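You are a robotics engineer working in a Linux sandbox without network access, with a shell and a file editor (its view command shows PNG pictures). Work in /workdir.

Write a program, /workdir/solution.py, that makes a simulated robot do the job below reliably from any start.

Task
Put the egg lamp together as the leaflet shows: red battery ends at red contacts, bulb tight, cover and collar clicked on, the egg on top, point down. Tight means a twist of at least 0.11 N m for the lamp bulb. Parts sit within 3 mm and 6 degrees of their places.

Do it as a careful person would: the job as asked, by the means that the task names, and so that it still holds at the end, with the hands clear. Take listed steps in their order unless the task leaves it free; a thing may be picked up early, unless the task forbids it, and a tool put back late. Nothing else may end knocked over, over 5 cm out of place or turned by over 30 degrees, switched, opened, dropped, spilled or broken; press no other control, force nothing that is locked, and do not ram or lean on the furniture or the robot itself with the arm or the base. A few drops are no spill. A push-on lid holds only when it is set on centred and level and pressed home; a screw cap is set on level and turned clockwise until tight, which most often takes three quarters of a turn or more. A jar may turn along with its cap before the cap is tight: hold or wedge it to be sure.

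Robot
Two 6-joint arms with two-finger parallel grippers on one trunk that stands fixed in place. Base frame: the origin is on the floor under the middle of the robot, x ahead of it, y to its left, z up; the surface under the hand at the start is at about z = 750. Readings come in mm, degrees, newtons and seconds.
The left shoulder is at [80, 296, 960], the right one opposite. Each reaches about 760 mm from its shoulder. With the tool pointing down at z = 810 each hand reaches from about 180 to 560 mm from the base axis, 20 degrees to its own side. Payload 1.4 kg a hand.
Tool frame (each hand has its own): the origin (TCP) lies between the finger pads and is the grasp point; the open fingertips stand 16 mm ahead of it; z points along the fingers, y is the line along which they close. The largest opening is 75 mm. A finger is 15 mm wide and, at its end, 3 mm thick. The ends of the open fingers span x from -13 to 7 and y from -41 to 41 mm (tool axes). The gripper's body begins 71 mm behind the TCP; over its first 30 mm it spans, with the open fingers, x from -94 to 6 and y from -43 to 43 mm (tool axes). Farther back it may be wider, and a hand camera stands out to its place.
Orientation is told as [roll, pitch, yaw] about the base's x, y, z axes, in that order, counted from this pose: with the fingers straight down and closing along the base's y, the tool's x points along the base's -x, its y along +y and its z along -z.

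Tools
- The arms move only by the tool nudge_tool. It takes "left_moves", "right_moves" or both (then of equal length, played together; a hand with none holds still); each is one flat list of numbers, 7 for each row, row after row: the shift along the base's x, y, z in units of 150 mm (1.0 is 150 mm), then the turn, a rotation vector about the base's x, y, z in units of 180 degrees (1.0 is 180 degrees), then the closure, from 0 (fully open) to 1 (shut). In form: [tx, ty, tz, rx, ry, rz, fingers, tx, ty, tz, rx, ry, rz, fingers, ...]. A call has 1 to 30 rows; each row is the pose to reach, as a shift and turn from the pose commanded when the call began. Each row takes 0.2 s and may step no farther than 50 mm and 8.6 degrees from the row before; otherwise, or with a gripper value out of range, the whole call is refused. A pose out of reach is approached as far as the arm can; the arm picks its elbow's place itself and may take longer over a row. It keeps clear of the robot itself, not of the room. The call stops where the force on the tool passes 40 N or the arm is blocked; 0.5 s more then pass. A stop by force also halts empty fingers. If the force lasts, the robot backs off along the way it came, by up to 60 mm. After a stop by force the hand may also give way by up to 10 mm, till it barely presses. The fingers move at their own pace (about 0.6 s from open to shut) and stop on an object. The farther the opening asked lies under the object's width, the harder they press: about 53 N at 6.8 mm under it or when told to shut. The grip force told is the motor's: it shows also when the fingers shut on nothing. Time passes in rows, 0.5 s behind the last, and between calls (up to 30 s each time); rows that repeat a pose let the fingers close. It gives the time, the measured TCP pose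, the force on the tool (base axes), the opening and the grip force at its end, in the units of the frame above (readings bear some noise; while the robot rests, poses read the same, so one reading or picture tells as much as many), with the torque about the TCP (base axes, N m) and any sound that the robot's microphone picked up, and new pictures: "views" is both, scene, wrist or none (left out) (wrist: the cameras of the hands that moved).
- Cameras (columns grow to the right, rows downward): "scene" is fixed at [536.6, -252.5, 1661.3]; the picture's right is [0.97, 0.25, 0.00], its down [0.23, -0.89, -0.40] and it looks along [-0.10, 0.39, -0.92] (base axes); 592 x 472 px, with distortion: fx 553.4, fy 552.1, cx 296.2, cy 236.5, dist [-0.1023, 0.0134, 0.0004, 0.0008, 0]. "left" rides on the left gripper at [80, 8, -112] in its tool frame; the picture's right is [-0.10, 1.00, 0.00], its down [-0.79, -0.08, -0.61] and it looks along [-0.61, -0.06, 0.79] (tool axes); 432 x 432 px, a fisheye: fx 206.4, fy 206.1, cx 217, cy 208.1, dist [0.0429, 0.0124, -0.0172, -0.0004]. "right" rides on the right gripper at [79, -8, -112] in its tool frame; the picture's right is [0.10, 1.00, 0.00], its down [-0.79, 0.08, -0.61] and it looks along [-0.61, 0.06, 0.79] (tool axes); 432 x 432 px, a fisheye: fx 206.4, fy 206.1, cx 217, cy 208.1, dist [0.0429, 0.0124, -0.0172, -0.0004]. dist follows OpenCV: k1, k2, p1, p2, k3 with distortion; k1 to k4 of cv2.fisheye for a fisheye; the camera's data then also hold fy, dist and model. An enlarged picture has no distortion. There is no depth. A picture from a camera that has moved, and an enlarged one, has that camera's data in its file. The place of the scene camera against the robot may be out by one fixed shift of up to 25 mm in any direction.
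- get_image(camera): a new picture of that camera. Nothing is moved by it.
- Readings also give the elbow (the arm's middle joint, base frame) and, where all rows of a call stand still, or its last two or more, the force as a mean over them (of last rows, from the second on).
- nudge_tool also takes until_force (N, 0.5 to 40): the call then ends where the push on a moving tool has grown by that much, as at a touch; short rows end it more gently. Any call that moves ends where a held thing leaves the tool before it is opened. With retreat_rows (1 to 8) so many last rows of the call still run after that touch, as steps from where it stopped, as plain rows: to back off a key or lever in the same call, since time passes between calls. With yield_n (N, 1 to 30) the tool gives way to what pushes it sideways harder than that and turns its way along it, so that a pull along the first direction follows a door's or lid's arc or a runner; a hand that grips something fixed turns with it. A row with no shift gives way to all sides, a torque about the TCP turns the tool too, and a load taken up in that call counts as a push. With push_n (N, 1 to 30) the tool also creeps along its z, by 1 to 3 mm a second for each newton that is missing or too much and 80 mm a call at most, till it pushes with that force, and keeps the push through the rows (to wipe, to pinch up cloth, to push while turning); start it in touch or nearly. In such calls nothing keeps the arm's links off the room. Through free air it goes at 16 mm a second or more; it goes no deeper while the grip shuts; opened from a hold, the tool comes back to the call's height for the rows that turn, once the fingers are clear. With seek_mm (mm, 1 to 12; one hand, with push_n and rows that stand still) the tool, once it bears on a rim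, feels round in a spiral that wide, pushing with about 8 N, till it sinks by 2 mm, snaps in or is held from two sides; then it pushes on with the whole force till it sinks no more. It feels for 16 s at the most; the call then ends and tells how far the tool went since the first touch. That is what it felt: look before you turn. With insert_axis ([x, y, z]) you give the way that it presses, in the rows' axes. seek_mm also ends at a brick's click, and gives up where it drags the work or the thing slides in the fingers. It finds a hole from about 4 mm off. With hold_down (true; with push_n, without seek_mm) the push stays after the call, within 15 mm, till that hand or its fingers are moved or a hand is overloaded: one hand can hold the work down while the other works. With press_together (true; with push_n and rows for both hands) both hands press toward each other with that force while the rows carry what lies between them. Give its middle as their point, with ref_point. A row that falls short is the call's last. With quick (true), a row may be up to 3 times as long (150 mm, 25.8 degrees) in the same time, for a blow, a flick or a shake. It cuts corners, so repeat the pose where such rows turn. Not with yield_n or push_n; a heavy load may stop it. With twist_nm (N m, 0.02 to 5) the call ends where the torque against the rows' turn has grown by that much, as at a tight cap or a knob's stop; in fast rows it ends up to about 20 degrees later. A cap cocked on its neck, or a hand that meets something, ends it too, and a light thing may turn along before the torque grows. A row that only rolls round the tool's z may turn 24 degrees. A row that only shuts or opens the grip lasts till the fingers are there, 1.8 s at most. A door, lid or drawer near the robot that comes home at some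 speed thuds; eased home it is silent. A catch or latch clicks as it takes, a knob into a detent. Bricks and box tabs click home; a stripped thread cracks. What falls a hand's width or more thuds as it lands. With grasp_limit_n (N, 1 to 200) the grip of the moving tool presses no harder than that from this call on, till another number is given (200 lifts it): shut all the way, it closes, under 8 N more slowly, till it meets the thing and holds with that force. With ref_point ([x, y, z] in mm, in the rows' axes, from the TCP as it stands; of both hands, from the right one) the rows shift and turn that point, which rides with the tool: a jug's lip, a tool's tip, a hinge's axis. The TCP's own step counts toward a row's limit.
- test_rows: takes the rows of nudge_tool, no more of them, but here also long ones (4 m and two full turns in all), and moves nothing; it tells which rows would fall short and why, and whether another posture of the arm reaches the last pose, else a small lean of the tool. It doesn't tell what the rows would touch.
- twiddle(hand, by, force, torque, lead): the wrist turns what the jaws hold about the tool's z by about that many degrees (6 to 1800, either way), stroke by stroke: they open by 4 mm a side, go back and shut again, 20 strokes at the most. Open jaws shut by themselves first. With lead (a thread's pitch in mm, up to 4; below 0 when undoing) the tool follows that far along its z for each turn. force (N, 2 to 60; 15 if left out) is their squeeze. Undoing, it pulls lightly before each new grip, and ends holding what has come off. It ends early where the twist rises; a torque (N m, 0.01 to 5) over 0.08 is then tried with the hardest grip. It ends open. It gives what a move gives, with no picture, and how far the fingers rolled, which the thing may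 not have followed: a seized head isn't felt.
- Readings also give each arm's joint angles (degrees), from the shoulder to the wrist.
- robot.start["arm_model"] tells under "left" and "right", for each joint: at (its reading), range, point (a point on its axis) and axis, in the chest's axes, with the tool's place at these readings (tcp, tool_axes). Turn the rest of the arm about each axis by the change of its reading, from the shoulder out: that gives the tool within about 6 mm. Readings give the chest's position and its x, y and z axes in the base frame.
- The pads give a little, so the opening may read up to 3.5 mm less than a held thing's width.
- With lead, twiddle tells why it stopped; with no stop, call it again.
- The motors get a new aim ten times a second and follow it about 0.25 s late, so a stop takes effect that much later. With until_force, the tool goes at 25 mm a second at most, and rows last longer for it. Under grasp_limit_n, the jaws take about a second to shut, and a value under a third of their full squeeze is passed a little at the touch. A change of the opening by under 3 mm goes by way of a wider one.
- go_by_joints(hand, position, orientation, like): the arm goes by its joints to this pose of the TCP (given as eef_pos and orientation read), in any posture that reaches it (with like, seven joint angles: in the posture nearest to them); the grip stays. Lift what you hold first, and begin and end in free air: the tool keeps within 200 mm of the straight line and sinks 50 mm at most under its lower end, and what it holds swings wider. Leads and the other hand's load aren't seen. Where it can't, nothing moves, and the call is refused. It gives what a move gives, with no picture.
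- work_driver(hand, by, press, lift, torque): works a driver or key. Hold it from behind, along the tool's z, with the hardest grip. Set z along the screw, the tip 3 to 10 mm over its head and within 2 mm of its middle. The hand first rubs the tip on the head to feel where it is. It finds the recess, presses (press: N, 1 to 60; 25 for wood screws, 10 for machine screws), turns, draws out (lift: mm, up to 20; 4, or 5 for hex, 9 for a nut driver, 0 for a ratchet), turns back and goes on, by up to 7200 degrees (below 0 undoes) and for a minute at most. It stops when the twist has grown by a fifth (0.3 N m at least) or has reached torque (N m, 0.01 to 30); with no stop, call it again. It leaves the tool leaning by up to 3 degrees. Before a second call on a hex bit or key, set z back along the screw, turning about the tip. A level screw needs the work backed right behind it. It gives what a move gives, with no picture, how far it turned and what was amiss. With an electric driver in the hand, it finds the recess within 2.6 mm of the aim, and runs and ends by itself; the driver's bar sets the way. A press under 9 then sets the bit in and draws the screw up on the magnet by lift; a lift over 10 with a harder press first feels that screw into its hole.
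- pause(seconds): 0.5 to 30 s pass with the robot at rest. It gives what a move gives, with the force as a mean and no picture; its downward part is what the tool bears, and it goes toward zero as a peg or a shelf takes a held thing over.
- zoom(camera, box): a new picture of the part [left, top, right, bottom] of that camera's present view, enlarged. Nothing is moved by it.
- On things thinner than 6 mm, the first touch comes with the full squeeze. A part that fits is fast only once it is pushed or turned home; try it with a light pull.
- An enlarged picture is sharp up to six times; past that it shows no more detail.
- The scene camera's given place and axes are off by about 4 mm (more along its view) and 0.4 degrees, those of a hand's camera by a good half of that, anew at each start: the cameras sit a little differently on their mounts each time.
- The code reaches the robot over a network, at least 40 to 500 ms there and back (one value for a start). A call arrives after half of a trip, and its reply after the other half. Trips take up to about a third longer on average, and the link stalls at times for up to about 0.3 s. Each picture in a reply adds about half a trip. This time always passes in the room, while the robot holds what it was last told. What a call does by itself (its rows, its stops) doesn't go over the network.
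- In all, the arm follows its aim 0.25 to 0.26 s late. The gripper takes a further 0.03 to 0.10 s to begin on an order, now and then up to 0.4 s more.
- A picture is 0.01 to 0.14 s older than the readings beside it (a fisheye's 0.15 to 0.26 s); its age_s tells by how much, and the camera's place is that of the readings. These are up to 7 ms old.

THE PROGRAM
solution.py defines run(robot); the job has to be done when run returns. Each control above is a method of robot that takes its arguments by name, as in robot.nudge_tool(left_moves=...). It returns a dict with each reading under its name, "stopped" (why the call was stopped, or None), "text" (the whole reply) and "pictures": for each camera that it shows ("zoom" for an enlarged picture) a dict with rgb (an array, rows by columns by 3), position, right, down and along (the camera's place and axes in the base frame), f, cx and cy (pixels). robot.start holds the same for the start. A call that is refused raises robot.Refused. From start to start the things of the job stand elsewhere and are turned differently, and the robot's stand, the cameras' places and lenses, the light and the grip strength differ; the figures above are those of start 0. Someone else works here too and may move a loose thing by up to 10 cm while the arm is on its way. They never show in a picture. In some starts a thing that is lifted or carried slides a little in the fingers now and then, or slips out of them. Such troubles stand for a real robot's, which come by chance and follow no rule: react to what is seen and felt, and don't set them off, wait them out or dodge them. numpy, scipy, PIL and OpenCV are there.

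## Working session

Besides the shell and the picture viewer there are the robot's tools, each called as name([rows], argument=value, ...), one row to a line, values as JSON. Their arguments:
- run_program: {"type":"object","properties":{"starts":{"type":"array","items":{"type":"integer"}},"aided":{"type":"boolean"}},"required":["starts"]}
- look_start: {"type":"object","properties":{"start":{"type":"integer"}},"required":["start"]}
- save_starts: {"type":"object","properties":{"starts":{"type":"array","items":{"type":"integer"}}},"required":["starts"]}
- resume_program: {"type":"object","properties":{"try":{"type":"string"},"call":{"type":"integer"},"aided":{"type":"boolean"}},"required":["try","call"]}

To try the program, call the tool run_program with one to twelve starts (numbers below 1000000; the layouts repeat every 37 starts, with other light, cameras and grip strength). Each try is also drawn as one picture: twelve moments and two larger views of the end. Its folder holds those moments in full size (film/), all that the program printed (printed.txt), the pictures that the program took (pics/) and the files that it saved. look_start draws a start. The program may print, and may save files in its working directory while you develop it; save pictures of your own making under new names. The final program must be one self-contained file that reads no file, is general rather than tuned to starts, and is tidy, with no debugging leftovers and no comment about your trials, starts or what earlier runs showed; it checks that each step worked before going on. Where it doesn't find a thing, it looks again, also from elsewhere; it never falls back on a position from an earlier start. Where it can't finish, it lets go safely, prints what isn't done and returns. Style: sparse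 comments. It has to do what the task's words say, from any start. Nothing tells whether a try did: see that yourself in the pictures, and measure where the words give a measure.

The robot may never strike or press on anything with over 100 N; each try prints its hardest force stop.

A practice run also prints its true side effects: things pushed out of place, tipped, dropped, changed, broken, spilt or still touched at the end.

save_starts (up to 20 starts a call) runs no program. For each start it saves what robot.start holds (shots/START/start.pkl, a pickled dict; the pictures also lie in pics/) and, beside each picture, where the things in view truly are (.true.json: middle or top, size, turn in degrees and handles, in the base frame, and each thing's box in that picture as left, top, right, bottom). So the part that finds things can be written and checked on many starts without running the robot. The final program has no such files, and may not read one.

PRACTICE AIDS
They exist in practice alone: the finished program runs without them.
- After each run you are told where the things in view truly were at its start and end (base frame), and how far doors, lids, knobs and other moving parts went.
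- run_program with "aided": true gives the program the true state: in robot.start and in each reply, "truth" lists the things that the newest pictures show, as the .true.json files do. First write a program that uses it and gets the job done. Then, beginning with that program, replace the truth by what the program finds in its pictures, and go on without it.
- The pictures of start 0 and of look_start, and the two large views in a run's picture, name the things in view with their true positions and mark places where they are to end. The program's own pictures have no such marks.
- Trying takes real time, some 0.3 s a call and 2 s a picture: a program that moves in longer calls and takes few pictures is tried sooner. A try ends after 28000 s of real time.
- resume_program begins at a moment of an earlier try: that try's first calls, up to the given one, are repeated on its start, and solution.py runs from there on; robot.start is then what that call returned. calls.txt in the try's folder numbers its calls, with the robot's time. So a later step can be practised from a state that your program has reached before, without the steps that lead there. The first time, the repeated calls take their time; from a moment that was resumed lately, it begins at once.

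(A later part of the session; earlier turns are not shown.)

```bash
cd /workdir; cat src/e_fit.py src/g_see.py
```

```text
# ---------------------------------------------------------------- fitting shapes to pictures

def sample(image, pixels):
    p = np.asarray(pixels, np.float32)
    flat = p.reshape(-1, 2)
    pad = -len(flat) % 256
    grid = np.r_[flat, np.zeros((pad, 2), np.float32)].reshape(-1, 256, 2)
    out = cv2.remap(image, grid, None, cv2.INTER_LINEAR, borderMode=cv2.BORDER_REPLICATE)
    return out.reshape(len(flat) + pad, -1)[:len(flat)].reshape(p.shape[:-1] + image.shape[2:])


def kept(make):
    """Compute a map of a view only once."""
    def get(view, *args):
        if (make, args) not in view.maps:
            view.maps[make, args] = make(view, *args).astype(np.float32)
        return view.maps[make, args]
    return get


def opponents(rgb):
    r, g, b = rgb[..., 0], rgb[..., 1], rgb[..., 2]
    return np.stack([(r + g + b) / 3, 1.6 * (r - g), 1.6 * (g - b)], -1)


def ramp(x, low, high):
    return np.clip((x - low) / (high - low), 0, 1)


@kept
def smooth(view):
    return cv2.GaussianBlur(view.rgb.astype(np.float32), (0, 0), 0.7) + 10.0


@kept
def tones(view):
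    """Log brightness, redness and yellowness; shadows barely change the last two."""
    return opponents(np.log(smooth(view)))


@kept
def open_part(view):
    """Where the picture shows the room and not the camera's own hand."""
    pixels = np.stack(np.meshgrid(*(np.arange(1.5, n, 4) for n in view.size)), -1)
    far = view.T[:3, 3] + 1500 * view.rays(pixels.reshape(-1, 2))
    mask = showing(view, far, view.screens).reshape(pixels.shape[:2]).astype(np.uint8)
    return cv2.resize(cv2.erode(mask, None), tuple(view.size), interpolation=cv2.INTER_NEAREST)


@kept
def colour(view, name):
    a, b = tones(view)[..., 1] - 0.07, tones(view)[..., 2] - 0.18
    share = {"teal": lambda: ramp(-a, 0.12, 0.3),
             "red": lambda: ramp(a - b, 0.45, 0.8),
             "brass": lambda: ramp(b - a, 0.2, 0.4),
             "wood": lambda: ramp(np.minimum(a, b), 0.1, 0.2),
             "plain": lambda: 1 - ramp(np.hypot(a, b), 0.2, 0.4)}[name]()
    return np.dstack([share * open_part(view), open_part(view)])


@kept
def grain(view, blur):
    """Edge direction as a doubled angle, of length 0 to 1 by the edge's strength."""
    gx, gy = (cv2.Sobel(tones(view), cv2.CV_32F, i, 1 - i, scale=0.125) for i in (1, 0))
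    xx, xy, yy = (gx * gx).sum(-1), (gx * gy).sum(-1), (gy * gy).sum(-1)
    field = np.dstack([xx - yy, 2 * xy]) * (open_part(view) / (xx + yy + 0.03 ** 2))[..., None]
    return np.dstack([cv2.GaussianBlur(field, (0, 0), blur), open_part(view)])


def showing(view, P, screens):
    """Which points lie in the picture and behind none of the screens (shape, pose)."""
    ok = view.inside(view.project(P), 3) & ((P - view.T[:3, 3]) @ view.T[:3, 2] > 10)
    for shape, T in screens:
        local, eye = apply(inv(T), P), apply(inv(T), view.T[:3, 3])
        near = ok & shape.bounds.hides(local, eye, 1.0)
        if near.any():
            ok[near] = ~shape.hides(local[near], eye, 1.0)
    return ok


def outline(view, shape, T, screens=()):
    P, tangent = shape.edges(apply(inv(T), view.T[:3, 3]))
    ok = showing(view, apply(T, P), list(screens) + view.screens)
    return P[ok], tangent[ok]


def normals(view, T, P, tangent):
    u = view.project(apply(T, P))
    t = unit(view.project(apply(T, P + 0.2 * tangent)) - u)
    return u, np.stack([-t[..., 1], t[..., 0]], -1)


def edge_offsets(view, u, n, sigma):
    """For each point: how far along its normal the nearest clear edge lies, and how surely."""
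    reach = math.ceil(2.5 * sigma + 2)
    d = np.arange(-reach, reach + 0.01, 0.5)
    t = np.c_[n[:, 1], -n[:, 0]]
    lines = u[:, None, None] + n[:, None, None] * d[:, None] + t[:, None, None] * np.array([-1.5, 0, 1.5])[:, None, None]
    values = sample(smooth(view), lines)
    values = opponents(values / values.mean((1, 2), keepdims=True))
    across = (np.gradient(values.mean(1), 0.5, axis=1) ** 2).sum(-1)
    along = (((values[:, 2] - values[:, 0]) / 3) ** 2).sum(-1)
    g = ndimage.gaussian_filter1d(np.sqrt(np.maximum(across - 2 * along, 0)), 1.0, axis=1)
    before, here, after = g[:, :-2], g[:, 1:-1], g[:, 2:]
    peak = (here >= before) & (here > after)
    at = d[1:-1] + 0.25 * (after - before) / np.maximum(2 * here - before - after, 1e-9) * peak
    clear = here ** 2 / (here ** 2 + 0.02 ** 2) * peak * np.exp(-0.5 * (at / sigma) ** 2)
    best = np.argmax(clear * np.sqrt(here), axis=1)[:, None]
    return np.take_along_axis(at, best, 1)[:, 0], np.take_along_axis(clear, best, 1)[:, 0]


def spread(shift, turn, axes=np.eye(3)):
    """Covariance of a pose known within so many mm and degrees along the given axes."""
    sd = np.r_[np.broadcast_to(shift, 3), np.broadcast_to(turn, 3)].astype(float)
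    A = np.kron(np.eye(2), axes)
    return A @ np.diag(sd ** 2) @ A.T


def difference(T, T0):
    return np.r_[T[:3, 3] - T0[:3, 3], rotvec(T[:3, :3] @ T0[:3, :3].T)]


def stepped(T, x):
    return pose(T[:3, 3] + x[:3], rot(x[3:]) @ T[:3, :3])


Fit = namedtuple("Fit", "score T information")


def refine(views, shape, T, doubt, slack, screens=(), expected=None):
    """Draw the shape's outline onto the pictures' edges, from about `slack` mm away."""
    expected = T if expected is None else expected
    prior = np.linalg.inv(doubt)
    widest = min(14.0, max(2.0, slack * np.mean([v.scale(T[:3, 3]) for v in views])))
    for sigma in np.geomspace(widest, 1.0, 2 + int(2 * math.log(widest))):
        shown = [(v,) + outline(v, shape, T, screens) for v in views]
        for _ in range(3):
            H, pull, sure = np.zeros((6, 6)), np.zeros(6), []
            for view, P, tangent in (s for s in shown if len(s[1]) > 5):
                u, n = normals(view, T, P, tangent)
                offset, weight = edge_offsets(view, u, n, sigma)
                W = apply(T, P)
                J = ((view.project(W[:, None] + 0.1 * np.eye(3)) - u[:, None]) * n[:, None]).sum(-1) * 10
                J = np.c_[J, np.cross(W - T[:3, 3], J) * math.pi / 180]
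                H += J.T @ (J * weight[:, None]) / 4
                pull += J.T @ (weight * offset) / 4
                sure.extend(weight)
            T = stepped(T, np.linalg.solve(H + prior, pull - prior @ difference(T, expected)))
    return Fit(float(np.sum(sure)) / max(len(sure), 30), T, H)


def paint_match(views, shape, R, places):
    """How well the shape's colours show, turned by R at each of the places."""
    match = np.ones(len(places))
    for name, points in shape.paints:
        P = np.float32(np.asarray(points) @ R.T)[:, None] + np.float32(places)
        total = sum(sample(colour(v, name), v.project(P)).mean(0) for v in views)
        match = np.minimum(match, total[:, 0] / np.maximum(total[:, 1], 0.3))
    return match


def edge_match(views, shape, R, places, step):
    """How well the shape's outline meets edges, turned by R at each of the places."""
    total, seen = np.zeros((2, len(places)))
    tiles = np.floor((places[:, :2] - places[:, :2].min(0)) / 110) @ [1, 100]
    for view in views:
        if not view.inside(view.project(places[::7]), -40).any():
            continue
        field = grain(view, max(1, round(0.6 * step * view.scale(places.mean(0)))))
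        for tile in np.unique(tiles):
            these = tiles == tile
            T = pose(places[these].mean(0), R)
            P, tangent = shape.edges(apply(inv(T), view.T[:3, 3]), 3.0)
            n = normals(view, T, P, tangent)[1]
            values = sample(field, view.project(np.float32(P @ R.T)[:, None] + np.float32(places[these])))
            total[these] += ((n[:, 0] ** 2 - n[:, 1] ** 2) @ values[..., 0] + 2 * n[:, 0] * n[:, 1] @ values[..., 1]) / len(P)
            seen[these] += values[..., 2].mean(0)
    return total / (seen + 0.25 * len(views))


def likely_poses(views, shape, turns, places, step, count):
    """The best few poses among the places (x, y and the ground's z) and turns (rotation, height)."""
    paint = np.array([paint_match(views, shape, R, places + UP * height) for R, height in turns])
    scores = np.full(paint.shape, -1.0)
    for i, (R, height) in enumerate(turns):
        these = paint[i] >= max(0.6 * paint.max(), 0.1)
        if these.any():
            scores[i, these] = paint[i, these] * edge_match(views, shape, R, places[these] + UP * height, step)
    poses = []
    while len(poses) < count and scores.max() > 0:
        i, j = np.unravel_index(scores.argmax(), scores.shape)
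        poses.append(pose(places[j] + UP * turns[i][1], turns[i][0]))
        alike = np.array([np.trace(R.T @ turns[i][0]) > 2.6 for R, _ in turns])
        scores[np.ix_(alike, np.linalg.norm(places - places[j], axis=1) < 2.5 * step)] = -1
    return poses


def best_fit(views, shape, guesses, doubt, slack, screens=(), expected=None, enough=0.75):
    best = Fit(0.0, None, None)
    for T in guesses:
        fit = refine(views, shape, T, doubt, slack, screens, expected)
        best = fit if fit.score > best.score else best
        if best.score > enough:
            break
    return best


def lattice(middle, reach, step):
    g = np.arange(-math.ceil(reach / step), math.ceil(reach / step) + 1) * step
    P = np.stack(np.meshgrid(g, g, [0.0]), -1).reshape(-1, 3)
    return np.asarray(middle, float) + P[np.linalg.norm(P, axis=1) <= reach + 0.5 * step]


# ---------------------------------------------------------------- looking

AHEAD = np.array([450, 0, TABLE])


def levelled(T):
    return pose([T[0, 3], T[1, 3], TABLE], rz(yaw_of(T)))


def heading(hand, point):
    d = point - shoulder(hand)
    return math.degrees(math.atan2(d[1], d[0]))


def span(hand, points):
    return np.linalg.norm((points - shoulder(hand))[..., :2], axis=-1)


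class Watcher:
    """Keeps track of where the things and the hands truly are."""

    def __init__(self, robot):
        self.robot, self.belief = robot, Belief()
        self.scene, self.left, self.right = SceneCamera(robot), Arm(robot, "left"), Arm(robot, "right")
        self.board, self.base, self.scale = Thing("board"), Thing("base"), Thing("scale")
        self.parts = [Thing(n) for n in ("collar", "battery", "battery", "lens", "cover", "chimney", "egg", "bulb")]
        self.mounted, self.fixed = {}, []
        self.redness = {1: 0.0, -1: 0.0}
        self.table_edge = None
        self.belief.reset(self.scene, spread(10, 0.4))
        for arm in (self.left, self.right):
            self.belief.reset(arm, Arm.UNKNOWN)

    def others(self, *but):
        return [t for t in [self.board, self.base, self.scale] + self.parts if t.T is not None and t not in but]

    def loose(self):
        return [part for part in self.parts if part not in self.mounted]

    def gap(self, points, *ignored):
        """The least distance from the points to the table and the things, up to 30 mm."""
        least = min(30.0, points[:, 2].min() - TABLE)
        for thing in self.others(*ignored):
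            local = apply(inv(thing.T), points)
            local = local[thing.shape.bounds.distance(local) < least]
            if len(local):
                least = min(least, thing.shape.distance(local).min())
        return least

    def looks_of(self, thing):
        """The shape to seek for a thing, and the screens that may hide it."""
        own = self.fixed if thing is self.base else []
        shape = Assembly([(thing.shape, pose())] + [(part.shape, self.mounted[part]) for part in own])
        return shape, [(t.shape, t.T) for t in self.others(thing, *own)]

    def ground(self, middle, reach, step):
        """A lattice of places on the table and the board."""
        P = lattice([middle[0], middle[1], TABLE], reach, step)
        if self.board.T is not None:
            inset = ([125, 155] - abs(apply(inv(self.board.T), P)[:, :2])).min(1)
            P[:, 2] += BOARD_TOP * ramp(inset, -20, 5)
        return P

    def put(self, thing, T, doubt):
        thing.T = T
        self.belief.reset(thing, doubt)

    def carry_mounted(self):
        for part, place in self.mounted.items():
            part.T = self.base.T @ place

    def read_contacts(self, view):
        """Gather, for each battery bay, how much redder its +x contact looks than the other."""
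        for bay in self.redness:
            tabs = np.array([[(BAY_X + end * 27.8, bay * BAY_Y + y, z) for y in (-3, 3) for z in (36, 44)] for end in (1, -1)])
            red = sample(colour(view, "red"), view.project(apply(self.base.T, tabs)))[..., 0].mean(1)
            self.redness[bay] += red[0] - red[1]

    def fade_play(self, arm):
        """An arm's play is new once it has moved some way."""
        d = difference(arm.T, arm.last_seen_from)
        share = math.exp(-(norm(d[:3]) + 3 * norm(d[3:]) + 3) / 150)
        arm.last_seen_from = arm.T
        first = self.belief.slots[arm].start + 9
        self.belief.blend(slice(first, first + 6), share, (1 - share ** 2) * Arm.PLAY)
        arm.errors[9:] *= share

    def sight(self, eye, view, thing, guesses=()):
        """Find the thing about where it is expected in that view and learn from it."""
        doubt = self.belief.relative(thing, eye)[1]
        reach = 3 * math.sqrt(np.linalg.eigvalsh(doubt[:3, :3]).max())
        step = max(reach / 8, 2.5 / view.scale(thing.T[:3, 3]))
        leans = product(*([0] if sd < 3.5 else [-1.5 * sd, 0, 1.5 * sd] for sd in np.sqrt(doubt.diagonal()[3:])))
        slants = [(rot(lean) @ thing.T[:3, :3], 0) for lean in leans]
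        shape, screens = self.looks_of(thing)
        guesses = guesses or likely_poses([view], shape, slants, lattice(thing.T[:3, 3], reach, step), step, 3)
        fit = best_fit([view], shape, guesses + [thing.T], doubt, min(2 * step, 6), screens, thing.T, 0.88)
        if fit.score < 0.5 or difference(fit.T, thing.T) @ np.linalg.solve(doubt, difference(fit.T, thing.T)) > 36:
            return False
        self.belief.update(thing, eye, fit)
        eye.place(view)
        if thing is self.base and not self.mounted:
            self.read_contacts(view)
        if thing in self.mounted:
            self.mounted[thing] = inv(self.base.T) @ thing.T
        self.carry_mounted()
        return True

    def search(self, thing, views, middle, reach, enough=0.7, mistaken=()):
        """Seek the thing within `reach` of a place, in each way that it can rest; returns how well it matches."""
        kind, best = thing.kind, Fit(0.0, None, None)
        places = self.ground(middle, reach, kind.step)
        shape, screens = self.looks_of(thing)
        for point in mistaken:
            places = places[np.linalg.norm((places - point)[:, :2], axis=1) > 20]
        if thing in self.parts:
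            places = places[apply(inv(self.table_edge), places)[:, 1] > -40]
            places = places[np.minimum(span("left", places), span("right", places)) < 650]
            places[(abs(apply(inv(self.base.T), places)[:, :2]) < (85, 57.5)).all(1), 2] = TABLE + PLATE
        for other in self.others(thing, self.board, self.base, *self.mounted):
            places = places[other.shape.bounds.distance(apply(inv(other.T), places + 12 * UP)) > -5]
        for guess in (T for rest in kind.rests if len(places) for T in likely_poses(views, shape, rest, places, kind.step, 6)):
            fit = refine(views, shape, guess, thing.doubt(10, 10) + spread(3, 0.3), kind.step, screens)
            rests = thing not in self.parts or abs(self.gap(apply(fit.T, thing.shape.skin), thing)) < 6
            best = fit if rests and fit.score > max(best.score, 0.48) else best
            if best.score > enough:
                break
        if best.score:
            self.put(thing, levelled(best.T) if kind.lean < 0.1 else best.T, thing.doubt(3, 4))
            self.carry_mounted()
        return best.score

    def find_board(self, eye, view):
        """The board fixes the frame in which everything else is placed."""
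        kind, lean = self.board.kind, 0.4 if eye is self.scene else 4
        guesses = likely_poses([view], kind.shape, kind.rests[0], self.ground(AHEAD, 450, kind.step), kind.step, 12)
        fit = best_fit([view], kind.shape, guesses, spread(15, (lean, lean, 10)), kind.step)
        if fit.score > 0.55:
            self.put(self.board, levelled(fit.T), spread(0.02, 0.01))
            if eye is self.scene:
                eye.T = self.board.T @ inv(fit.T) @ eye.T
                self.sight(eye, eye.place(view), self.board)
        return fit.score > 0.55

    def find_table_edge(self, views):
        """The table's edge runs somewhere in front of the board."""
        line = Shape([], [[(-150, 0, 0), (400, 0, 0)]], 12.0)
        places = apply(self.board.T, np.outer(np.arange(150, 350, 4), [0, -1, 0]))
        slants = [(self.board.T[:3, :3] @ rz(a), 0) for a in np.arange(-30, 31, 1.5)]
        fit = best_fit(views, line, likely_poses(views, line, slants, places, 4, 4), spread((5, 5, 1), (0.1, 0.1, 2)), 4)
        self.table_edge = fit.T if fit.score > 0.35 else self.board.T @ pose((0, -165, 0))

    def align_fingers(self, arm, views):
        """Correct where the camera sits on the hand, from the fingers' edges."""
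        for view in views:
            view.T, view.screens = arm.given_mount, []
        shape = finger_edges(75)
        places = np.concatenate([lattice(UP * z, 10, 1) for z in range(-8, 9, 2)])
        guesses = likely_poses(views, shape, upright(0), places, 1, 4)
        fit = best_fit(views, shape, guesses, spread(4, 0.05), 1.5, expected=pose())
        if fit.score > 0.45:
            arm.mount = inv(fit.T) @ arm.given_mount
        return fit.score > 0.45

    def register(self, arm, view):
        """Learn the arm's errors from the board, even where they are still large."""
        arm.place(view)
        self.fade_play(arm)
        arm.place(view)
        (shape, screens), T = self.looks_of(self.board), self.board.T
        slants = [(rot([a, b, c]) @ T[:3, :3], 0) for a in (-6, 0, 6) for b in (-6, 0, 6) for c in range(-9, 10, 3)]
        places = np.concatenate([lattice(T[:3, 3] + unit(T[:3, 3] - view.T[:3, 3]) * d, 80, 6) for d in (-24, 0, 24)])
        fit = best_fit([view], shape, likely_poses([view], shape, slants, places, 6, 6) + [T], spread(30, 5), 8, screens)
        return fit.score > 0.5 and self.sight(arm, view, self.board, [fit.T])

    def look(self, arm, thing, view=None):
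        """Measure the thing afresh with the hand's camera; False if it is not about where it was."""
        self.fade_play(arm)
        if thing in self.mounted:
            self.belief.reset(thing, spread(4, 4))
        else:
            self.belief.blend(self.belief.slots[thing], 1.0, thing.doubt(2.5, 1.5))
        return self.sight(arm, arm.place(view) if view else arm.zoom(thing.skin()), thing)

    def look_at_load(self, arm, view=None):
        """Measure how the thing lies in the fingers; False if it can't be made out."""
        thing = arm.load
        view = arm.place(view) if view else arm.zoom(apply(arm.T @ arm.grasp, thing.shape.skin))
        R = arm.T[:3, :3]
        doubt = spread((3, 0.7, 3), (2, 8, 2), R)
        screens = self.looks_of(thing)[1]
        fit = refine([view], thing.shape, thing.T, spread((3, 0.7, 3), 2, R), 2.0, screens)
        if fit.score < 0.75:
            slants = [(rot(R[:, 1] * a) @ thing.T[:3, :3], 0) for a in range(-24, 25, 4)]
            places = thing.T[:3, 3] + lattice((0, 0, 0), 14, 1) @ R[:, [0, 2, 1]].T
            other = best_fit([view], thing.shape, likely_poses([view], thing.shape, slants, places, 1, 5), doubt, 1.5, screens, thing.T)
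            fit = other if other.score > fit.score else fit
        if fit.score > 0.45:
            arm.grasp, thing.T = inv(arm.T) @ fit.T, fit.T
        return fit.score > 0.45
```

```bash
cd /workdir; cat src/h_plan.py src/i_survey.py
```

```text
# ---------------------------------------------------------------- planning grips and ways

# `point` of the thing comes to lie at `pad` of the tool, with the fingertips no lower than `floor`.
Grip = namedtuple("Grip", "width point pad floor force spins cost", defaults=(range(0, 360, 10), 0))
GRIPS = {
    "battery": [Grip(26, (0, 0, 0), (-0.5, 0, 10), -99, 30)],
    "cover": [Grip(11.6, (0, 0, 18), (-2, 0, 8), 10.5, 200, (90, 270)), Grip(40.6, (0, 0, 18), (-2, 0, 8), 10.5, 200, (0, 180))],
    "bulb": [Grip(30, (0, 0, 9), (0, 0, 6), -99, 25), Grip(30, (0, 0, 11), (0, 0, 12), -99, 25, cost=3)],
    "chimney": [Grip(54, (0, 0, 24), (-3, 0, 5), -99, 30)],
    "lens": [Grip(47, (0, 0, 6), (-1, 0, 11.5), 1.5, 25)],
    "collar": [Grip(56, (0, 0, 3), (-2, 0, 8), -7, 25)],
    "egg": [Grip(45, (0, 0, 3), (-3, 0, 6), -99, 10), Grip(45, (0, 0, 3), (-1, 0, 11), -99, 10, cost=3)],
}
BOSS_GRIP = Grip(47, SOCKET + 36 * UP, (-1, 0, 10), PLATE + 3, 200)
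TAB_GRIPS = [Grip(width, (BAY_X + x, y, 45), (-0.5, 0, 10), 38, 200, [a + half for a in spins for half in (0, 180)])
             for width, spins in ((14, range(-30, 31, 10)), (2, (80, 90, 100))) for x in (-27.8, 27.8) for y in (-BAY_Y, BAY_Y)]
HANDLE_GRIPS = [Grip(11.6, (BAY_X, 0, 72), (-2, 0, 8), 66, 200, (90, 270))]
RISE = {"battery": 30, "cover": 32, "bulb": 20, "chimney": 27, "lens": 19, "collar": 19, "egg": 20, "base": 0}

Stand = namedtuple("Stand", "cost hold opening")
Transfer = namedtuple("Transfer", "cost arm grip pick")


def hold_pose(grip, lean, spin):
    """The tool's pose in the frame of the thing that it holds."""
    R = rz(spin) @ ry(-lean) @ FINGERS_DOWN
    p = grip.point - R @ grip.pad
    lowest = p[2] + min(R[2] @ corner for corner in ((6, 0, 16), (-7, 0, 16), (-28, 0, -11)))
    return pose(p + UP * max(0.0, grip.floor - lowest), R)


def backed(T, by):
    return shifted(T, -by * T[:3, 2])


def stand_off(thing, hold):
    """How far the tool must draw back for its fingertips to be clear of the thing."""
    skin = apply(inv(hold), thing.shape.skin)
    return 24 - skin[(abs(skin[:, 0]) < 20) & (abs(skin[:, 1]) < 45), 2].min(initial=0)


def tilt_of(tool):
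    return math.degrees(math.acos(np.clip(-tool[2, 2], -1, 1)))


class Planner(Watcher):
    """Chooses grips and free ways among the things."""

    def best_stand(self, arm, thing, T, grip, holds, bound=99.0):
        """The best of the holds for taking or leaving the thing at pose T, if any is feasible."""
        ranked, least = [], -3 if thing is arm.load else 3
        for hold in holds:
            tool = T @ hold
            if tilt_of(tool) < 85 and arm.room(tool) > least:
                away = [tool, shifted(tool, RISE[thing.name] * UP), backed(tool, stand_off(thing, hold))]
                room = min(arm.room(P) for P in away)
                slope = math.degrees(math.asin(tool[2, 1]))
                cost = ((tilt_of(tool) - 10) / 18) ** 2 + (slope / 15) ** 2 + (max(0, 25 - room) / 15) ** 2
                if room > least:
                    ranked.append((cost + grip.cost + (arm.joints_for(tool)[5] / 120) ** 2, hold, away))
        best = Stand(bound, None, None)
        for cost, hold, (tool, risen, drawn) in sorted(ranked, key=lambda r: r[0]):
            if cost >= best.cost:
                break
            for opening in (min(75, round(grip.width + 18)), round(grip.width + 7)):
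                skin = hand_shape(opening, True).skin
                gap = self.gap(np.concatenate([apply(P, skin) for P in (tool, between(tool, drawn, 0.3), drawn)]), thing)
                total = cost + (max(0, 8 - min(gap, opening - grip.width - 2)) / 4) ** 2
                if gap > 1.5 and total < best.cost and (thing is arm.load or thing.shape.distance(apply(hold, skin)).min() > 2):
                    best = Stand(total, hold, opening)
        return best if best.hold is not None else None

    def transfer(self, thing, source, goal, bound=99.0):
        """The best way for one of the arms to carry the thing between two poses in one grip."""
        best = Transfer(bound, None, None, None)
        for arm in (self.right, self.left):
            for grip, lean in product(GRIPS[thing.name], sorted(range(-130, 131, 10), key=lambda a: abs(a - 10))):
                holds = [hold_pose(grip, lean, spin) for spin in grip.spins if 2 * grip.cost < best.cost]
                pick = self.best_stand(arm, thing, source, grip, holds, best.cost)
                leave = pick and self.best_stand(arm, thing, goal, grip, holds, best.cost - pick.cost)
                if leave:
                    best = Transfer(pick.cost + leave.cost, arm, grip, pick)
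        return best

    def raised(self, arm, T, level):
        """The tool lifted to a level, and drawn in or tipped where it doesn't reach so high."""
        T = shifted(T, UP * max(0.0, level - T[2, 3]))
        out = rz(heading(arm.name, T[:3, 3]))
        for _ in range(30):
            q = arm.joints_for(T)
            if q[2] < JOINT_MIN[2]:
                T = shifted(T, -8 * out[:, 0])
            elif abs(q[3]) > JOINT_MAX[3]:
                T = stepped(T, np.r_[0, 0, 0, -2 * np.sign(q[3]) * out[:, 1]])
        return T

    def skin_of(self, arm):
        """Points on the hand and on what it holds, in the tool's frame."""
        skin = hand_shape(round(max(arm.width, arm.opening)), True).skin
        return np.r_[skin, apply(arm.grasp, arm.load.shape.skin)] if arm.load else skin

    def free_way(self, arm, goal, step):
        """Readings along the lowest way to the goal that keeps clear of everything."""
        skin = self.skin_of(arm)
        ends = [(T, self.gap(apply(T, skin), arm.load)) for T in (arm.aim, goal)]
        for level in np.arange(min(arm.aim[2, 3], goal[2, 3]) - 1, max(goal[2, 3], 1020), 15):
            corners = [arm.aim, self.raised(arm, arm.aim, level), self.raised(arm, goal, level), goal]
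            legs = [arm.swing(A, B, step) for A, B in zip(corners, corners[1:])]
            way = [reading for leg in legs for reading in leg + leg[-1:] * (len(leg) > 1)]
            probes = (arm.true(P) for A, B in zip(corners, corners[1:]) for P in arm.swing(A, B, 12))
            if all(self.gap(apply(P, skin), arm.load) >= min([20] + [gap - 1.5 + 0.2 * norm(P[:2, 3] - T[:2, 3]) for T, gap in ends])
                   for P in probes):
                break
        return way

    def travel(self, arm, goal, rest=3):
        return arm.play(self.free_way(arm, goal, 22 if arm.load else 38), rest)

    def viewpoint(self, arm, target, distance, spin=0, tilt=0):
        """A high tool pose whose camera sees the target above the fingers."""
        for tilt in range(tilt, 70, 3):
            R = rz(heading(arm.name, target)) @ ry(-tilt) @ rz(spin) @ FINGERS_DOWN
            T = pose(target - distance * R @ unit([-0.2, 0, 1]) - R @ arm.mount[:3, 3], R)
            T[2, 3] = max(T[2, 3], TABLE + 165)
            while self.gap(apply(T, hand_shape(75, True).skin), arm.load) < 30:
                T[2, 3] += 20
            if arm.room(T) > 4:
                break
        return T


# ---------------------------------------------------------------- moving the cameras about

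PARKED = {"left": np.array([-30.0, -3, 108, 70, 90, -50]), "right": np.array([-25.0, -3, 108, 70, 90, -50])}


class Surveyor(Planner):
    """Takes the hands' cameras to where they find things."""

    def park(self, arm):
        goal = arm.true(forward(arm.name, PARKED[arm.name]))
        if norm(difference(goal, arm.aim)) > 15:
            self.travel(arm, goal, 0)

    def use(self, arm):
        self.park(self.left if arm is self.right else self.right)

    def calibrate(self, arm):
        """Look at the board from several postures; returns the views that could be placed."""
        middle, beside = self.board.T[:3, 3], apply(self.board.T, (130, -70, 0))
        if arm is self.left:
            stops = [(middle, 330, 0, 0), (middle, 270, 70, 0), (middle, 300, 0, 25), (middle, 270, -70, 0)]
        else:
            stops = [(middle, 330, 0, 0), (middle, 270, -70, 0), (beside, 300, 0, 25), (beside, 270, 60, 0)]
        stops += [(middle, 350, 35, 10), (middle, 350, -35, 10), (middle, 280, 0, 0)]
        self.use(arm)
        waiting, placed, fingers, aligned = [View(self.robot.start["pictures"][arm.name])], [], [], False
        for i, stop in enumerate(stops):
            if i > 3 and len(placed) > 3:
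                break
            self.travel(arm, self.viewpoint(arm, *stop), 4)
            waiting.append(arm.snap())
            if not aligned:
                fingers.append(arm.zoom(apply(arm.T, [(6, 41, 15), (6, -41, 15), (6, 45, -11), (6, -45, -11)])))
                aligned = i > 0 and self.align_fingers(arm, fingers)
            while aligned and waiting:
                view = waiting.pop(0)
                if self.register(arm, view):
                    placed.append(view)
                    if self.base.T is not None:
                        self.sight(arm, view, self.base)
        if len(placed) < 3:
            raise Trouble("the %s hand's camera does not find the board" % arm.name)
        return placed[-4:]

    def overview(self):
        for arm in (self.left, self.right):
            self.park(arm)
        return self.scene.snap()

    def survey(self):
        view = self.overview()
        if self.board.T is None and not self.find_board(self.scene, view):
            arms = (self.visit(AHEAD + (0, y, 0), 350) for y in (120, -50))
            if not any(self.find_board(arm, arm.snap()) for arm in arms):
                raise Trouble("the board is not in sight")
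        middle = self.board.T[:3, 3]
        self.search(self.base, [view], middle, 480)
        views = self.calibrate(self.left)
        near = self.calibrate(self.right) + [self.scene.place(view)]
        self.find_table_edge(near)
        self.search(self.scale, near[-3:], apply(self.board.T, (450, -50, 0)), 220)
        if self.base.T is None:
            self.refind(self.base)
        regions = {"egg": (apply(self.board.T, EGG_RING), 230)}
        scores = [self.search(part, views + near, *regions.get(part.name, (middle, 330))) for part in self.parts]
        for part, score in zip(self.parts, scores):
            sure = score > 0.7 and (part.name == "battery" or angle(part.T[:3, 2], UP) < 20)
            if not (sure or score and self.confirm(part)):
                self.refind(part)

    def visit(self, point, distance, spin=0, tilt=0):
        """Point the camera of the nearer hand at a place."""
        arm = min((self.left, self.right), key=lambda a: span(a.name, point) + 100 * bool(a.load))
        self.use(arm)
        self.travel(arm, self.viewpoint(arm, point, distance, spin, tilt))
        return arm

    def confirm(self, thing):
        """Make sure of a find, and of how the thing rests, in an enlarged picture."""
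        view = self.visit(thing.T[:3, 3], 240).zoom(thing.T[:3, 3] + 1.3 * (thing.skin() - thing.T[:3, 3]))
        score = self.search(thing, [view], thing.T[:3, 3], 10, enough=1)
        if thing.name == "egg" and abs(angle(thing.T[:3, 2], UP) - EGG_LYING) < 10:
            R = rz(math.degrees(math.atan2(thing.T[1, 2], thing.T[0, 2]))) @ ry(EGG_LYING)
            self.put(thing, pose(thing.T[:3, 3], R), spread(3, 1))
        return score > 0.55

    def refind(self, thing):
        """Seek a thing that has moved, first near its old place and then farther off, from more viewpoints."""
        if thing in self.mounted:
            self.refind(self.base)
            if any(self.look_again(thing, spin) for spin in (-40, 40)):
                return
            del self.mounted[thing]
        last, views, mistaken = thing.T, [], []
        middle = np.r_[(self.board.T if last is None else last)[:2, 3], TABLE]
        for spin, distance, reach in ((-30, 280, 0), (30, 280, 150), (None, None, 300), (0, 350, 480), (60, 350, 600)):
            views.append(self.visit(middle, distance, spin).snap() if distance else self.overview())
            for _ in range(2):
                if not (reach and self.search(thing, views, middle, reach, mistaken=mistaken)):
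                    break
                mistaken.append(thing.T[:3, 3])
                if thing is self.base or self.confirm(thing):
                    return
                thing.T = last
        raise Lost(thing)

    def take_stock(self):
        """With the arms out of the way, check that the loose things are still where they were."""
        view = self.overview()
        for thing in [self.base] + self.loose():
            shape, screens = self.looks_of(thing)
            if refine([view], shape, thing.T, thing.doubt(3, 2) + spread(0.5, 0.1), 3, screens).score < 0.42:
                self.refind(thing)

    def inspect(self, arm, part):
        """Measure how the part sits on the base; False if it isn't seen there."""
        view = arm.zoom(np.r_[part.skin(), self.base.skin()])
        if not self.look(arm, self.base, view):
            raise Lost(self.base)
        if part.name != "battery" and paint_match([view], part.shape, part.T[:3, :3], part.T[None, :3, 3])[0] < 0.3:
            return False
        return self.look(arm, part, None if part.name == "egg" else view)

    def look_again(self, part, spin=0):
        return self.inspect(self.visit(part.T[:3, 3], 220, spin, 21), part)
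```

```bash
cd /workdir; cat src/j_hands.py src/k_base.py src/l_job.py
```

```text
# ---------------------------------------------------------------- handling things

FINGERTIP = np.array([5.0, 0, 16])


def spins_of(thing):
    """The turns about its own axis that leave the thing looking the same."""
    return (0, 180) if thing.name == "cover" else range(0, 360, 5)


def clicked(arm):
    return "snap" in arm.heard or "click" in arm.heard


class Handler(Surveyor):
    """Takes, sets down, presses and turns things."""

    def take(self, arm, thing, grip, stand):
        """Close the fingers on the thing, following it by sight."""
        self.use(arm)
        planned, back = thing.T, stand_off(thing, stand.hold)
        arm.opening = stand.opening
        self.travel(arm, backed(thing.T @ stand.hold, back))
        if not self.look(arm, thing):
            raise Lost(thing)
        moved = difference(thing.T, planned)
        if norm(moved[:3]) > 8 or norm(moved[3:]) > 10:
            raise Trouble("the %s has moved" % thing.name)
        T = thing.T @ stand.hold
        arm.slide(*[backed(T, back - 3)] * 2, T, step=5, rest=3)
        if norm(arm.T[:3, 3] - T[:3, 3]) > 7:
            raise Trouble("the fingers do not get round the %s" % thing.name)
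        if self.look(arm, thing) and norm((thing.T @ stand.hold - T)[:3, 3]) > 1:
            arm.slide(thing.T @ stand.hold, step=3, rest=2)
        grasp = inv(arm.T) @ thing.T
        arm.close(grip.force)
        arm.grip = grip
        if not arm.holding() or arm.width > grip.width + 4:
            raise Trouble("the fingers missed the %s" % thing.name)
        arm.load, arm.grasp = thing, shifted(grasp, (0, -apply(grasp, grip.point)[1], 0))

    def release(self, arm, opening):
        thing, hold = arm.load, inv(arm.grasp)
        arm.relax()
        self.put(thing, arm.T @ arm.grasp, thing.doubt(1, 2))
        arm.open(opening)
        arm.slide(backed(arm.aim, stand_off(thing, hold)), step=5, rest=2)

    def pick(self, thing, transfer):
        arm = transfer.arm
        self.take(arm, thing, transfer.grip, transfer.pick)
        self.mounted.pop(thing, None)
        thing.taken_from = thing.T
        arm.slide(shifted(arm.aim, RISE[thing.name] * UP), step=6, rest=2)
        self.check_load(arm)

    def check_load(self, arm, view=None):
        if not arm.holding():
            raise Lost(arm.load)
        if not self.look_at_load(arm, view) and view:
            self.look_at_load(arm)

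    def leaving_stand(self, arm, goal):
        holds = [pose(R=rz(a)) @ inv(arm.grasp) for a in spins_of(arm.load)]
        return self.best_stand(arm, arm.load, goal, arm.grip, holds)

    def set_down(self, arm, support, place, stand, rise):
        """Lower the held thing by sight to a place in the support's frame."""
        thing, place = arm.load, place @ stand.hold @ arm.grasp

        def tool(height):
            return shifted(support.T @ place, height * UP + aside) @ inv(arm.grasp)

        def measure():
            view = arm.zoom(np.r_[apply(arm.T @ arm.grasp, thing.shape.skin), support.skin()])
            self.check_load(arm, view)
            if not self.look(arm, support, view) and support is self.base:
                raise Lost(support)

        def sinks_to(height):
            arm.slide(tool(height), step=3, rest=1)
            return arm.T[2, 3] - tool(max(height, 0))[2, 3] < 4

        aside = np.zeros(3)
        self.travel(arm, tool(rise + 4))
        for offset in (0, 1.2, -1.2):
            aside = offset * unit((arm.T - arm.camera())[:3, 3] * (1, 1, 0))
            for height in (rise - 3, rise - 5):
                measure()
                arm.slide(tool(height), step=4, rest=3)
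            if sinks_to(rise - 15) and sinks_to(-2):
                return
            arm.slide(tool(rise + 4), step=5, rest=3)
        raise Trouble("the %s does not go into its place" % thing.name)

    def click_home(self, arm):
        """Press down, harder and harder, until a catch is heard."""
        start = arm.aim
        for depth in (4, 9, 15, 22):
            if clicked(arm):
                break
            arm.slide(shifted(start, -depth * UP), step=2, rest=1)
        return clicked(arm)

    def press(self, arm, part, top, opening):
        """Press a part home on both sides of its middle, with the fingertips under the wrist."""
        self.use(arm)
        R = rz(heading(arm.name, part.T[:3, 3])) @ ry(-11) @ FINGERS_DOWN

        def tool(height):
            return pose(part.T[:3, 3] + (top + height) * UP - R @ FINGERTIP, R)

        arm.opening = opening
        self.travel(arm, tool(30))
        if not self.inspect(arm, part):
            raise Lost(part)
        arm.slide(tool(26), tool(0), step=5, rest=2)
        arm.heard = ""
        heard = self.click_home(arm)
        arm.slide(tool(30), step=6, rest=3)
        return heard

    def longest_stroke(self, arm, bulb):
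        """The hold on the bulb that allows the longest clockwise turn, and that turn."""
        options, skin = [], hand_shape(48, True).skin
        for lean in range(0, 31, 5):
            holds = [hold_pose(GRIPS["bulb"][0], lean, -a) for a in range(0, 360, 5)]
            free = [min(arm.room(T), arm.room(backed(T, 45))) > 8 and self.gap(apply(T, skin), bulb) > 6 for T in bulb.T @ holds]
            for i, hold in enumerate(holds):
                options.append((5 * (free[i:] + free[:i] + [False]).index(False) - 5, lean, hold))
        sweep, _, hold = max(options, key=lambda option: option[0] - 2 * option[1])
        if sweep < 60:
            raise Trouble("the bulb is out of reach")
        return Stand(0, hold, 48), sweep

    def screw(self, arm, bulb):
        """Turn the bulb clockwise, stroke by stroke, until it has twice held against the twist."""
        turned = 0
        while turned < 1500:
            self.mounted[bulb] = pose(SOCKET + UP * self.mounted[bulb][2, 3])
            self.carry_mounted()
            stand, sweep = self.longest_stroke(arm, bulb)
            self.take(arm, bulb, GRIPS["bulb"][0], stand)
            tight = self.turn(arm, sweep - 20, 0.15) and self.turn(arm, 25, 0.25)
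            turned += sweep - 20
            self.release(arm, stand.opening)
            arm.realign()
            if not self.inspect(arm, bulb):
                raise Lost(bulb)
            if tight:
                return
        raise Trouble("the bulb does not come tight")

    def turn(self, arm, by, twist):
        """Turn the held bulb down its thread; True if the twist stopped it."""
        axis, start = pose((arm.aim @ arm.grasp)[:3, 3]), arm.aim
        way = [axis @ pose(-UP * a / 90, rz(-a)) @ inv(axis) @ start for a in np.linspace(0, by, 2 + by // 7)[1:]]
        return "torque" in (arm.slide(*way, step=12, may_stop=True, twist_nm=twist)["stopped"] or "")


# ---------------------------------------------------------------- bringing the base within reach

class Mover(Handler):
    """Slides the base over the table to where the right hand can work on it."""

    def obstacles(self, things):
        """Points, as complex numbers, that the sliding base must keep clear of."""
        points = [P[P[:, 2] < TABLE + 45] for P in (t.skin() for t in things)]
        points += [P + 18 * unit((P - t.T[:3, 3]) * (1, 1, 0)) for P, t in zip(points, things) if t in self.parts]
        points.append(apply(self.table_edge, np.outer(np.arange(-200, 600, 10), [1, 0, 0]) - (0, 8, 0)))
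        return np.unique((np.concatenate(points)[:, :2] / 4).round() @ [4, 4j])

    def base_gaps(self, sockets, yaws, obstacles):
        """How far the base would be from the obstacles, with its socket at each of these places."""
        at = sockets[:, :2] @ [1, 1j]
        near = obstacles[abs(obstacles - at.mean()) < 360]
        local = (near - at[:, None]) * np.exp(-1j * np.radians(yaws))[..., None] + SOCKET[0]
        x, y = abs(local.real) - 85, abs(local.imag) - 57.5
        gaps = (np.hypot(np.maximum(x, 0), np.maximum(y, 0)) + np.minimum(np.maximum(x, y), 0)).min(1)
        return np.minimum(gaps, apply(inv(self.table_edge), sockets)[:, 1] - 40)

    def base_cost(self, sockets, yaw):
        bays = sockets + rz(yaw)[:, 0] * (BAY_X - SOCKET[0])
        return (np.maximum(span("right", sockets) - 435, 0) / 32) ** 2 + (np.maximum(span("right", bays) - 450, 0) / 40) ** 2

    def base_way(self, things):
        """A way among these things that brings the base within easy reach, and what its end costs."""
        start, yaw, obstacles = apply(self.base.T, SOCKET), yaw_of(self.base.T), self.obstacles(things)
        places = lattice(apply(self.board.T, (230, -130, 0)), 170, 10)
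        goals = []
        for turn in range(-180, 181, 15):
            gaps = self.base_gaps(places, np.array(yaw + turn), obstacles)
            costs = self.base_cost(places, yaw + turn) + abs(turn) / 60 + span("left", places) / 100 - np.minimum(gaps, 30) / 12
            goals += [(c, turn, p) for c, p in zip(costs[gaps > 12], places[gaps > 12])]
        first = self.base_gaps(start[None], np.array(yaw), obstacles)[0]
        t = np.linspace(0, 1, 21)
        for cost, turn, goal in sorted(goals, key=lambda g: g[0])[:150:3]:
            ways = []
            for via in lattice((start + goal) / 2, 60, 30):
                for delay, early, late in ((0, 0.4, 1), (0.3, 0, 1), (1, 0.25, 0.75), (2, 0, 0.5)):
                    P = np.outer((1 - t) ** 2, start) + np.outer(2 * t * (1 - t), via) + np.outer(t * t, goal)
                    yaws = yaw + turn * ramp(t, early, late)
                    spare = (self.base_gaps(P, yaws, obstacles) - np.minimum(first - 1 + 20 * t, 6))[1:].min()
                    ways.append((min(spare, 6) - norm(via - (start + goal) / 2) / 60 - delay, spare, P, yaws))
            _, spare, P, yaws = max(ways, key=lambda w: w[0])
            if spare > 0:
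                return cost, [pose(p, rz(a)) @ pose(-SOCKET) for p, a in zip(P, yaws)]
        return math.inf, None

    def base_grips(self):
        """What the base can be held by as it stands, the best hold first."""
        on = [part.name for part in self.mounted]
        return [BOSS_GRIP] * ("bulb" not in on) + HANDLE_GRIPS * (len(self.fixed) > 2) + TAB_GRIPS * (not on)

    def drag_base(self, way, grips, most_lean):
        """Slide the base as far along the way as one grip allows; False if no grip reaches it."""
        arm, base, options = self.right, self.base, []
        for grip in grips:
            for hold in (hold_pose(grip, lean, spin) for lean in range(0, most_lean + 1, 5) for spin in grip.spins):
                count = next((i for i, T in enumerate(way) if min(arm.room(backed(T @ hold, 25)), arm.room(T @ hold)) < min(4 + i, 10)), len(way))
                stand = count > len(way) / 4 and self.best_stand(arm, base, base.T, grip, [hold])
                if stand:
                    options.append((stand.cost + 8 * (1 - count / len(way)), grip, stand, count))
        for _, grip, stand, count in sorted(options, key=lambda o: o[0]):
            skin = hand_shape(stand.opening, True).skin
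            count = next((i for i, T in enumerate(way[:count]) if self.gap(apply(T @ stand.hold, skin), base, *self.mounted) < min(1 + i, 8)), count)
            if count > len(way) / 4:
                self.take(arm, base, grip, stand)
                arm.slide(*[T @ stand.hold for T in way[1:count]], step=10, rest=2)
                self.release(arm, stand.opening)
                if not self.search(base, [arm.snap()], base.T[:3, 3], 50):
                    raise Lost(base)
                return True
        return False

    def tow_base(self):
        """Pull a far base a little way in by whatever part of it is nearest."""
        start, obstacles = apply(self.base.T, SOCKET), self.obstacles(self.others(self.base, *self.mounted))
        inward, steps = heading("right", self.base.T[:3, 3]) + 180, np.arange(0, 81, 10)

        def merit(a):
            return min(20, self.base_gaps(start + np.outer(steps, rz(inward + a)[:, 0]), np.array(yaw_of(self.base.T)), obstacles)[2:].min()) - abs(a) / 8

        pull = rz(inward + max(range(-50, 51, 10), key=merit))[:, 0]
        if not self.drag_base([shifted(self.base.T, pull * d) for d in steps], self.base_grips(), 55):
            raise Trouble("the base is out of reach")


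# ---------------------------------------------------------------- the job

HOMES = {"cover": pose((BAY_X, 0, 54.5)), "bulb": pose(SOCKET + 64 * UP), "chimney": pose(SOCKET + 67 * UP),
         "lens": pose(SOCKET + 106 * UP), "collar": pose(SOCKET + 117.5 * UP), "egg": pose(SOCKET + 147 * UP)}
BULB_TIGHT = pose(SOCKET + 58 * UP)
SEEN_WITHIN = {"battery": (9, 11), "bulb": (4, 12), "chimney": (4, 9), "egg": (3, 4.5)}
PRESSED_AT = {"cover": (7.3, 52), "collar": (11, 43)}


class Job(Mover):
    """Puts the lamp together."""

    workplace = None

    def draw_base_near(self):
        """Slide the base to where the right hand reaches it well, unless it still stands there."""
        def cost_at(T):
            return self.base_cost(apply(T, [SOCKET]), yaw_of(T))[0]

        if self.workplace is not None and cost_at(self.base.T) < cost_at(self.workplace) * 1.3 + 4:
            return
        for _ in range(8):
            best, clear_way = self.base_way(self.others(self.base, *self.parts))
            if clear_way is None or cost_at(self.base.T) < cost_at(clear_way[-1]) * 1.2 + 1.5:
                break
            for arm in self.laden():
                self.lay_aside(arm)
            cost, way = self.base_way(self.others(self.base, *self.mounted))
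            if cost > best + 2.5:
                part = min(self.loose(), key=lambda p: min(self.base.shape.bounds.distance(apply(inv(T), p.skin())).min() for T in clear_way))
                if self.move_aside(part, clear_way[-1] @ dict(self.steps())[part]):
                    continue
            if way is None or norm(difference(way[-1], self.base.T)) < 25:
                break
            if not self.drag_base(way, self.base_grips()[:1], 35):
                self.tow_base()
        self.workplace = self.base.T

    def laden(self):
        return [arm for arm in (self.right, self.left) if arm.load]

    def resting_places(self, part):
        """Free places on the board, in its frame, where the part can be left for a while."""
        def free(T):
            skin = apply(self.board.T @ T, part.shape.skin)
            return self.gap(skin[skin[:, 2] > TABLE + 13], part, self.board) > 12

        fittings = self.board.shape.skin[self.board.shape.skin[:, 2] > BOARD_TOP + 1]
        stances = [stance for rest in part.kind.rests[part.name == "egg":2] for stance in rest[::1 + len(rest) // 7]]
        places, spots = [pose(EGG_RING + 40 * UP)] * (part.name == "egg"), []
        for p in sorted(lattice((0, 0, BOARD_TOP), 170, 15), key=lambda p: span("right", apply(self.board.T, p))):
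            if len(spots) < 4 and abs(p[0]) < 85 and abs(p[1]) < 115 and all(norm(p - s) > 25 for s in spots):
                here = [pose(p + height * UP, R) for R, height in stances]
                here = [T for T in here if part.shape.bounds.distance(apply(inv(T), fittings)).min() > 3 and free(T)]
                places += here
                spots += [p] * bool(here)
        return list(filter(free, places))

    def lay_aside(self, arm, *preferred):
        for places in (preferred, self.resting_places(arm.load), [inv(self.board.T) @ arm.load.taken_from]):
            options = [(self.leaving_stand(arm, self.board.T @ place), place) for place in places]
            if any(stand for stand, _ in options):
                stand, place = min(options, key=lambda option: option[0].cost if option[0] else math.inf)
                self.use(arm)
                self.set_down(arm, self.board, place, stand, 17)
                return self.release(arm, stand.opening)
        raise Trouble("there is no place to leave the %s" % arm.load.name)

    def move_aside(self, part, goal, bound=90.0):
        """Move the part to the resting place from which the goal is best reached; False if that costs more than the bound."""
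        best = None
        for place in self.resting_places(part):
            T = self.board.T @ place
            then = self.transfer(part, T, goal, min(bound, 50)).cost + 6 * (abs(T[2, 2] - goal[2, 2]) > 0.5)
            first = self.transfer(part, part.T, T, bound - then)
            if first.arm:
                bound, best = first.cost + then, (first, place)
        if best:
            self.pick(part, best[0])
            self.lay_aside(best[0].arm, best[1])
        return bool(best)

    def make_room(self, part):
        """Move the nearest loose neighbour of a part away from it."""
        gaps = {p: p.shape.distance(apply(inv(p.T), part.skin())).min() for p in self.loose() if p is not part}
        neighbour = min(gaps, key=gaps.get, default=None)
        return bool(gaps) and gaps[neighbour] < 60 and self.move_aside(neighbour, self.base.T @ dict(self.steps())[neighbour])

    def fetch(self, part, home):
        """Take the part up in a grip in which it can be left at its home; returns the arm and its stand there."""
        for _ in range(5):
            for arm in self.laden():
                stand = arm.load is part and self.leaving_stand(arm, self.base.T @ home)
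                if stand:
                    return arm, stand
                self.lay_aside(arm)
            direct = self.transfer(part, part.T, self.base.T @ home)
            if direct.cost > 6 and self.move_aside(part, self.base.T @ home, direct.cost - 5):
                continue
            if direct.arm:
                self.pick(part, direct)
            elif not self.make_room(part):
                break
        raise Trouble("no hand can bring the %s to its place" % part.name)

    def sits(self, part, home):
        """Whether the part was last seen in its place, as nearly as a picture can tell."""
        if part not in self.mounted:
            return False
        seen, (sideways, lean) = self.mounted[part], SEEN_WITHIN.get(part.name, (4, 5))
        off = seen[:3, 3] - home[:3, 3]
        lowest = -9 if part.name == "bulb" else -4
        return norm(off[:2]) < sideways and lowest < off[2] < 4 and angle(seen[:3, 2], home[:3, 2]) < lean

    def mount(self, part, home):
        fast = part.name not in PRESSED_AT
        if not self.sits(part, home):
            self.draw_base_near()
            arm, stand = self.fetch(part, home)
            self.use(arm)
            arm.heard = ""
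            self.set_down(arm, self.base, home, stand, RISE[part.name])
            fast = fast or self.click_home(arm)
            self.release(arm, stand.opening)
            self.mounted[part] = inv(self.base.T) @ part.T
            if not (self.inspect(arm, part) and self.sits(part, home)) and not self.look_again(part):
                raise Lost(part)
            if not self.sits(part, home):
                raise Trouble("the %s does not sit right" % part.name)
        if not fast and not self.press(self.right, part, *PRESSED_AT[part.name]):
            raise Trouble("the %s does not click" % part.name)
        if part.name == "bulb":
            home = BULB_TIGHT
            self.screw(self.right, part)
            if not self.sits(part, home):
                raise Trouble("the bulb sticks before it is home")
        self.mounted[part] = home
        self.fixed.append(part)

    def free_hands(self):
        """Get the hands clear of whatever they touch; returns the things that they no longer hold."""
        dropped = []
        for arm in (self.right, self.left):
            arm.relax()
            if arm.load:
                arm.play([arm.command], 3)
                arm.load.T = arm.T @ arm.grasp
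            if arm.load and (arm.load not in self.loose() or not arm.holding()):
                dropped, arm.load = dropped + [arm.load], None
            if not arm.load and not arm.opening:
                arm.open(arm.width + 12)
            if self.gap(apply(arm.T, self.skin_of(arm)), arm.load) < 8:
                arm.slide(shifted(arm.T, 30 * UP) if arm.load else backed(arm.T, 35), step=5, rest=2)
            arm.realign()
        return dropped

    def recover(self, trouble):
        dropped = self.free_hands()
        for part, home in self.steps():
            if part in dropped and norm((self.base.T @ home - part.T)[:2, 3]) < 30:
                self.mounted.setdefault(part, home)  # it may have fallen into its place: look there first
        for thing in dict.fromkeys(trouble.lost + dropped):
            self.refind(thing)

    def steps(self):
        named = {part.name: part for part in self.parts}
        bays = [pose((BAY_X, bay * BAY_Y, 43), ry(math.copysign(90, red))) for bay, red in self.redness.items()]
        batteries = [part for part in self.parts if part.name == "battery"]
        return list(zip(batteries, bays)) + [(named[name], home) for name, home in HOMES.items()]

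    def persist(self, action, *arguments):
        trouble = None
        for _ in range(7):
            try:
                if trouble:
                    self.recover(trouble)
                return action(*arguments)
            except Trouble as new:
                trouble = new
        raise trouble

    def work(self):
        self.persist(self.survey)
        self.persist(self.draw_base_near)
        for part, home in self.steps():
            self.persist(self.take_stock)
            self.persist(self.mount, part, home)

    def withdraw(self):
        for arm in self.laden():
            self.lay_aside(arm)
        for arm in (self.right, self.left):
            self.park(arm)


def run(robot):
    job = Job(robot)
    try:
        job.work()
        print("The lamp is put together.")
    except Trouble as trouble:
        print("Not done: %s (%s)." % (", ".join(part.name for part, _ in job.steps() if part not in job.fixed), trouble))
    try:
        if len(job.fixed) < len(job.parts):
            job.persist(job.free_hands)
        job.persist(job.withdraw)
    except Trouble as trouble:
        print("The hands are not clear: %s." % trouble)
```

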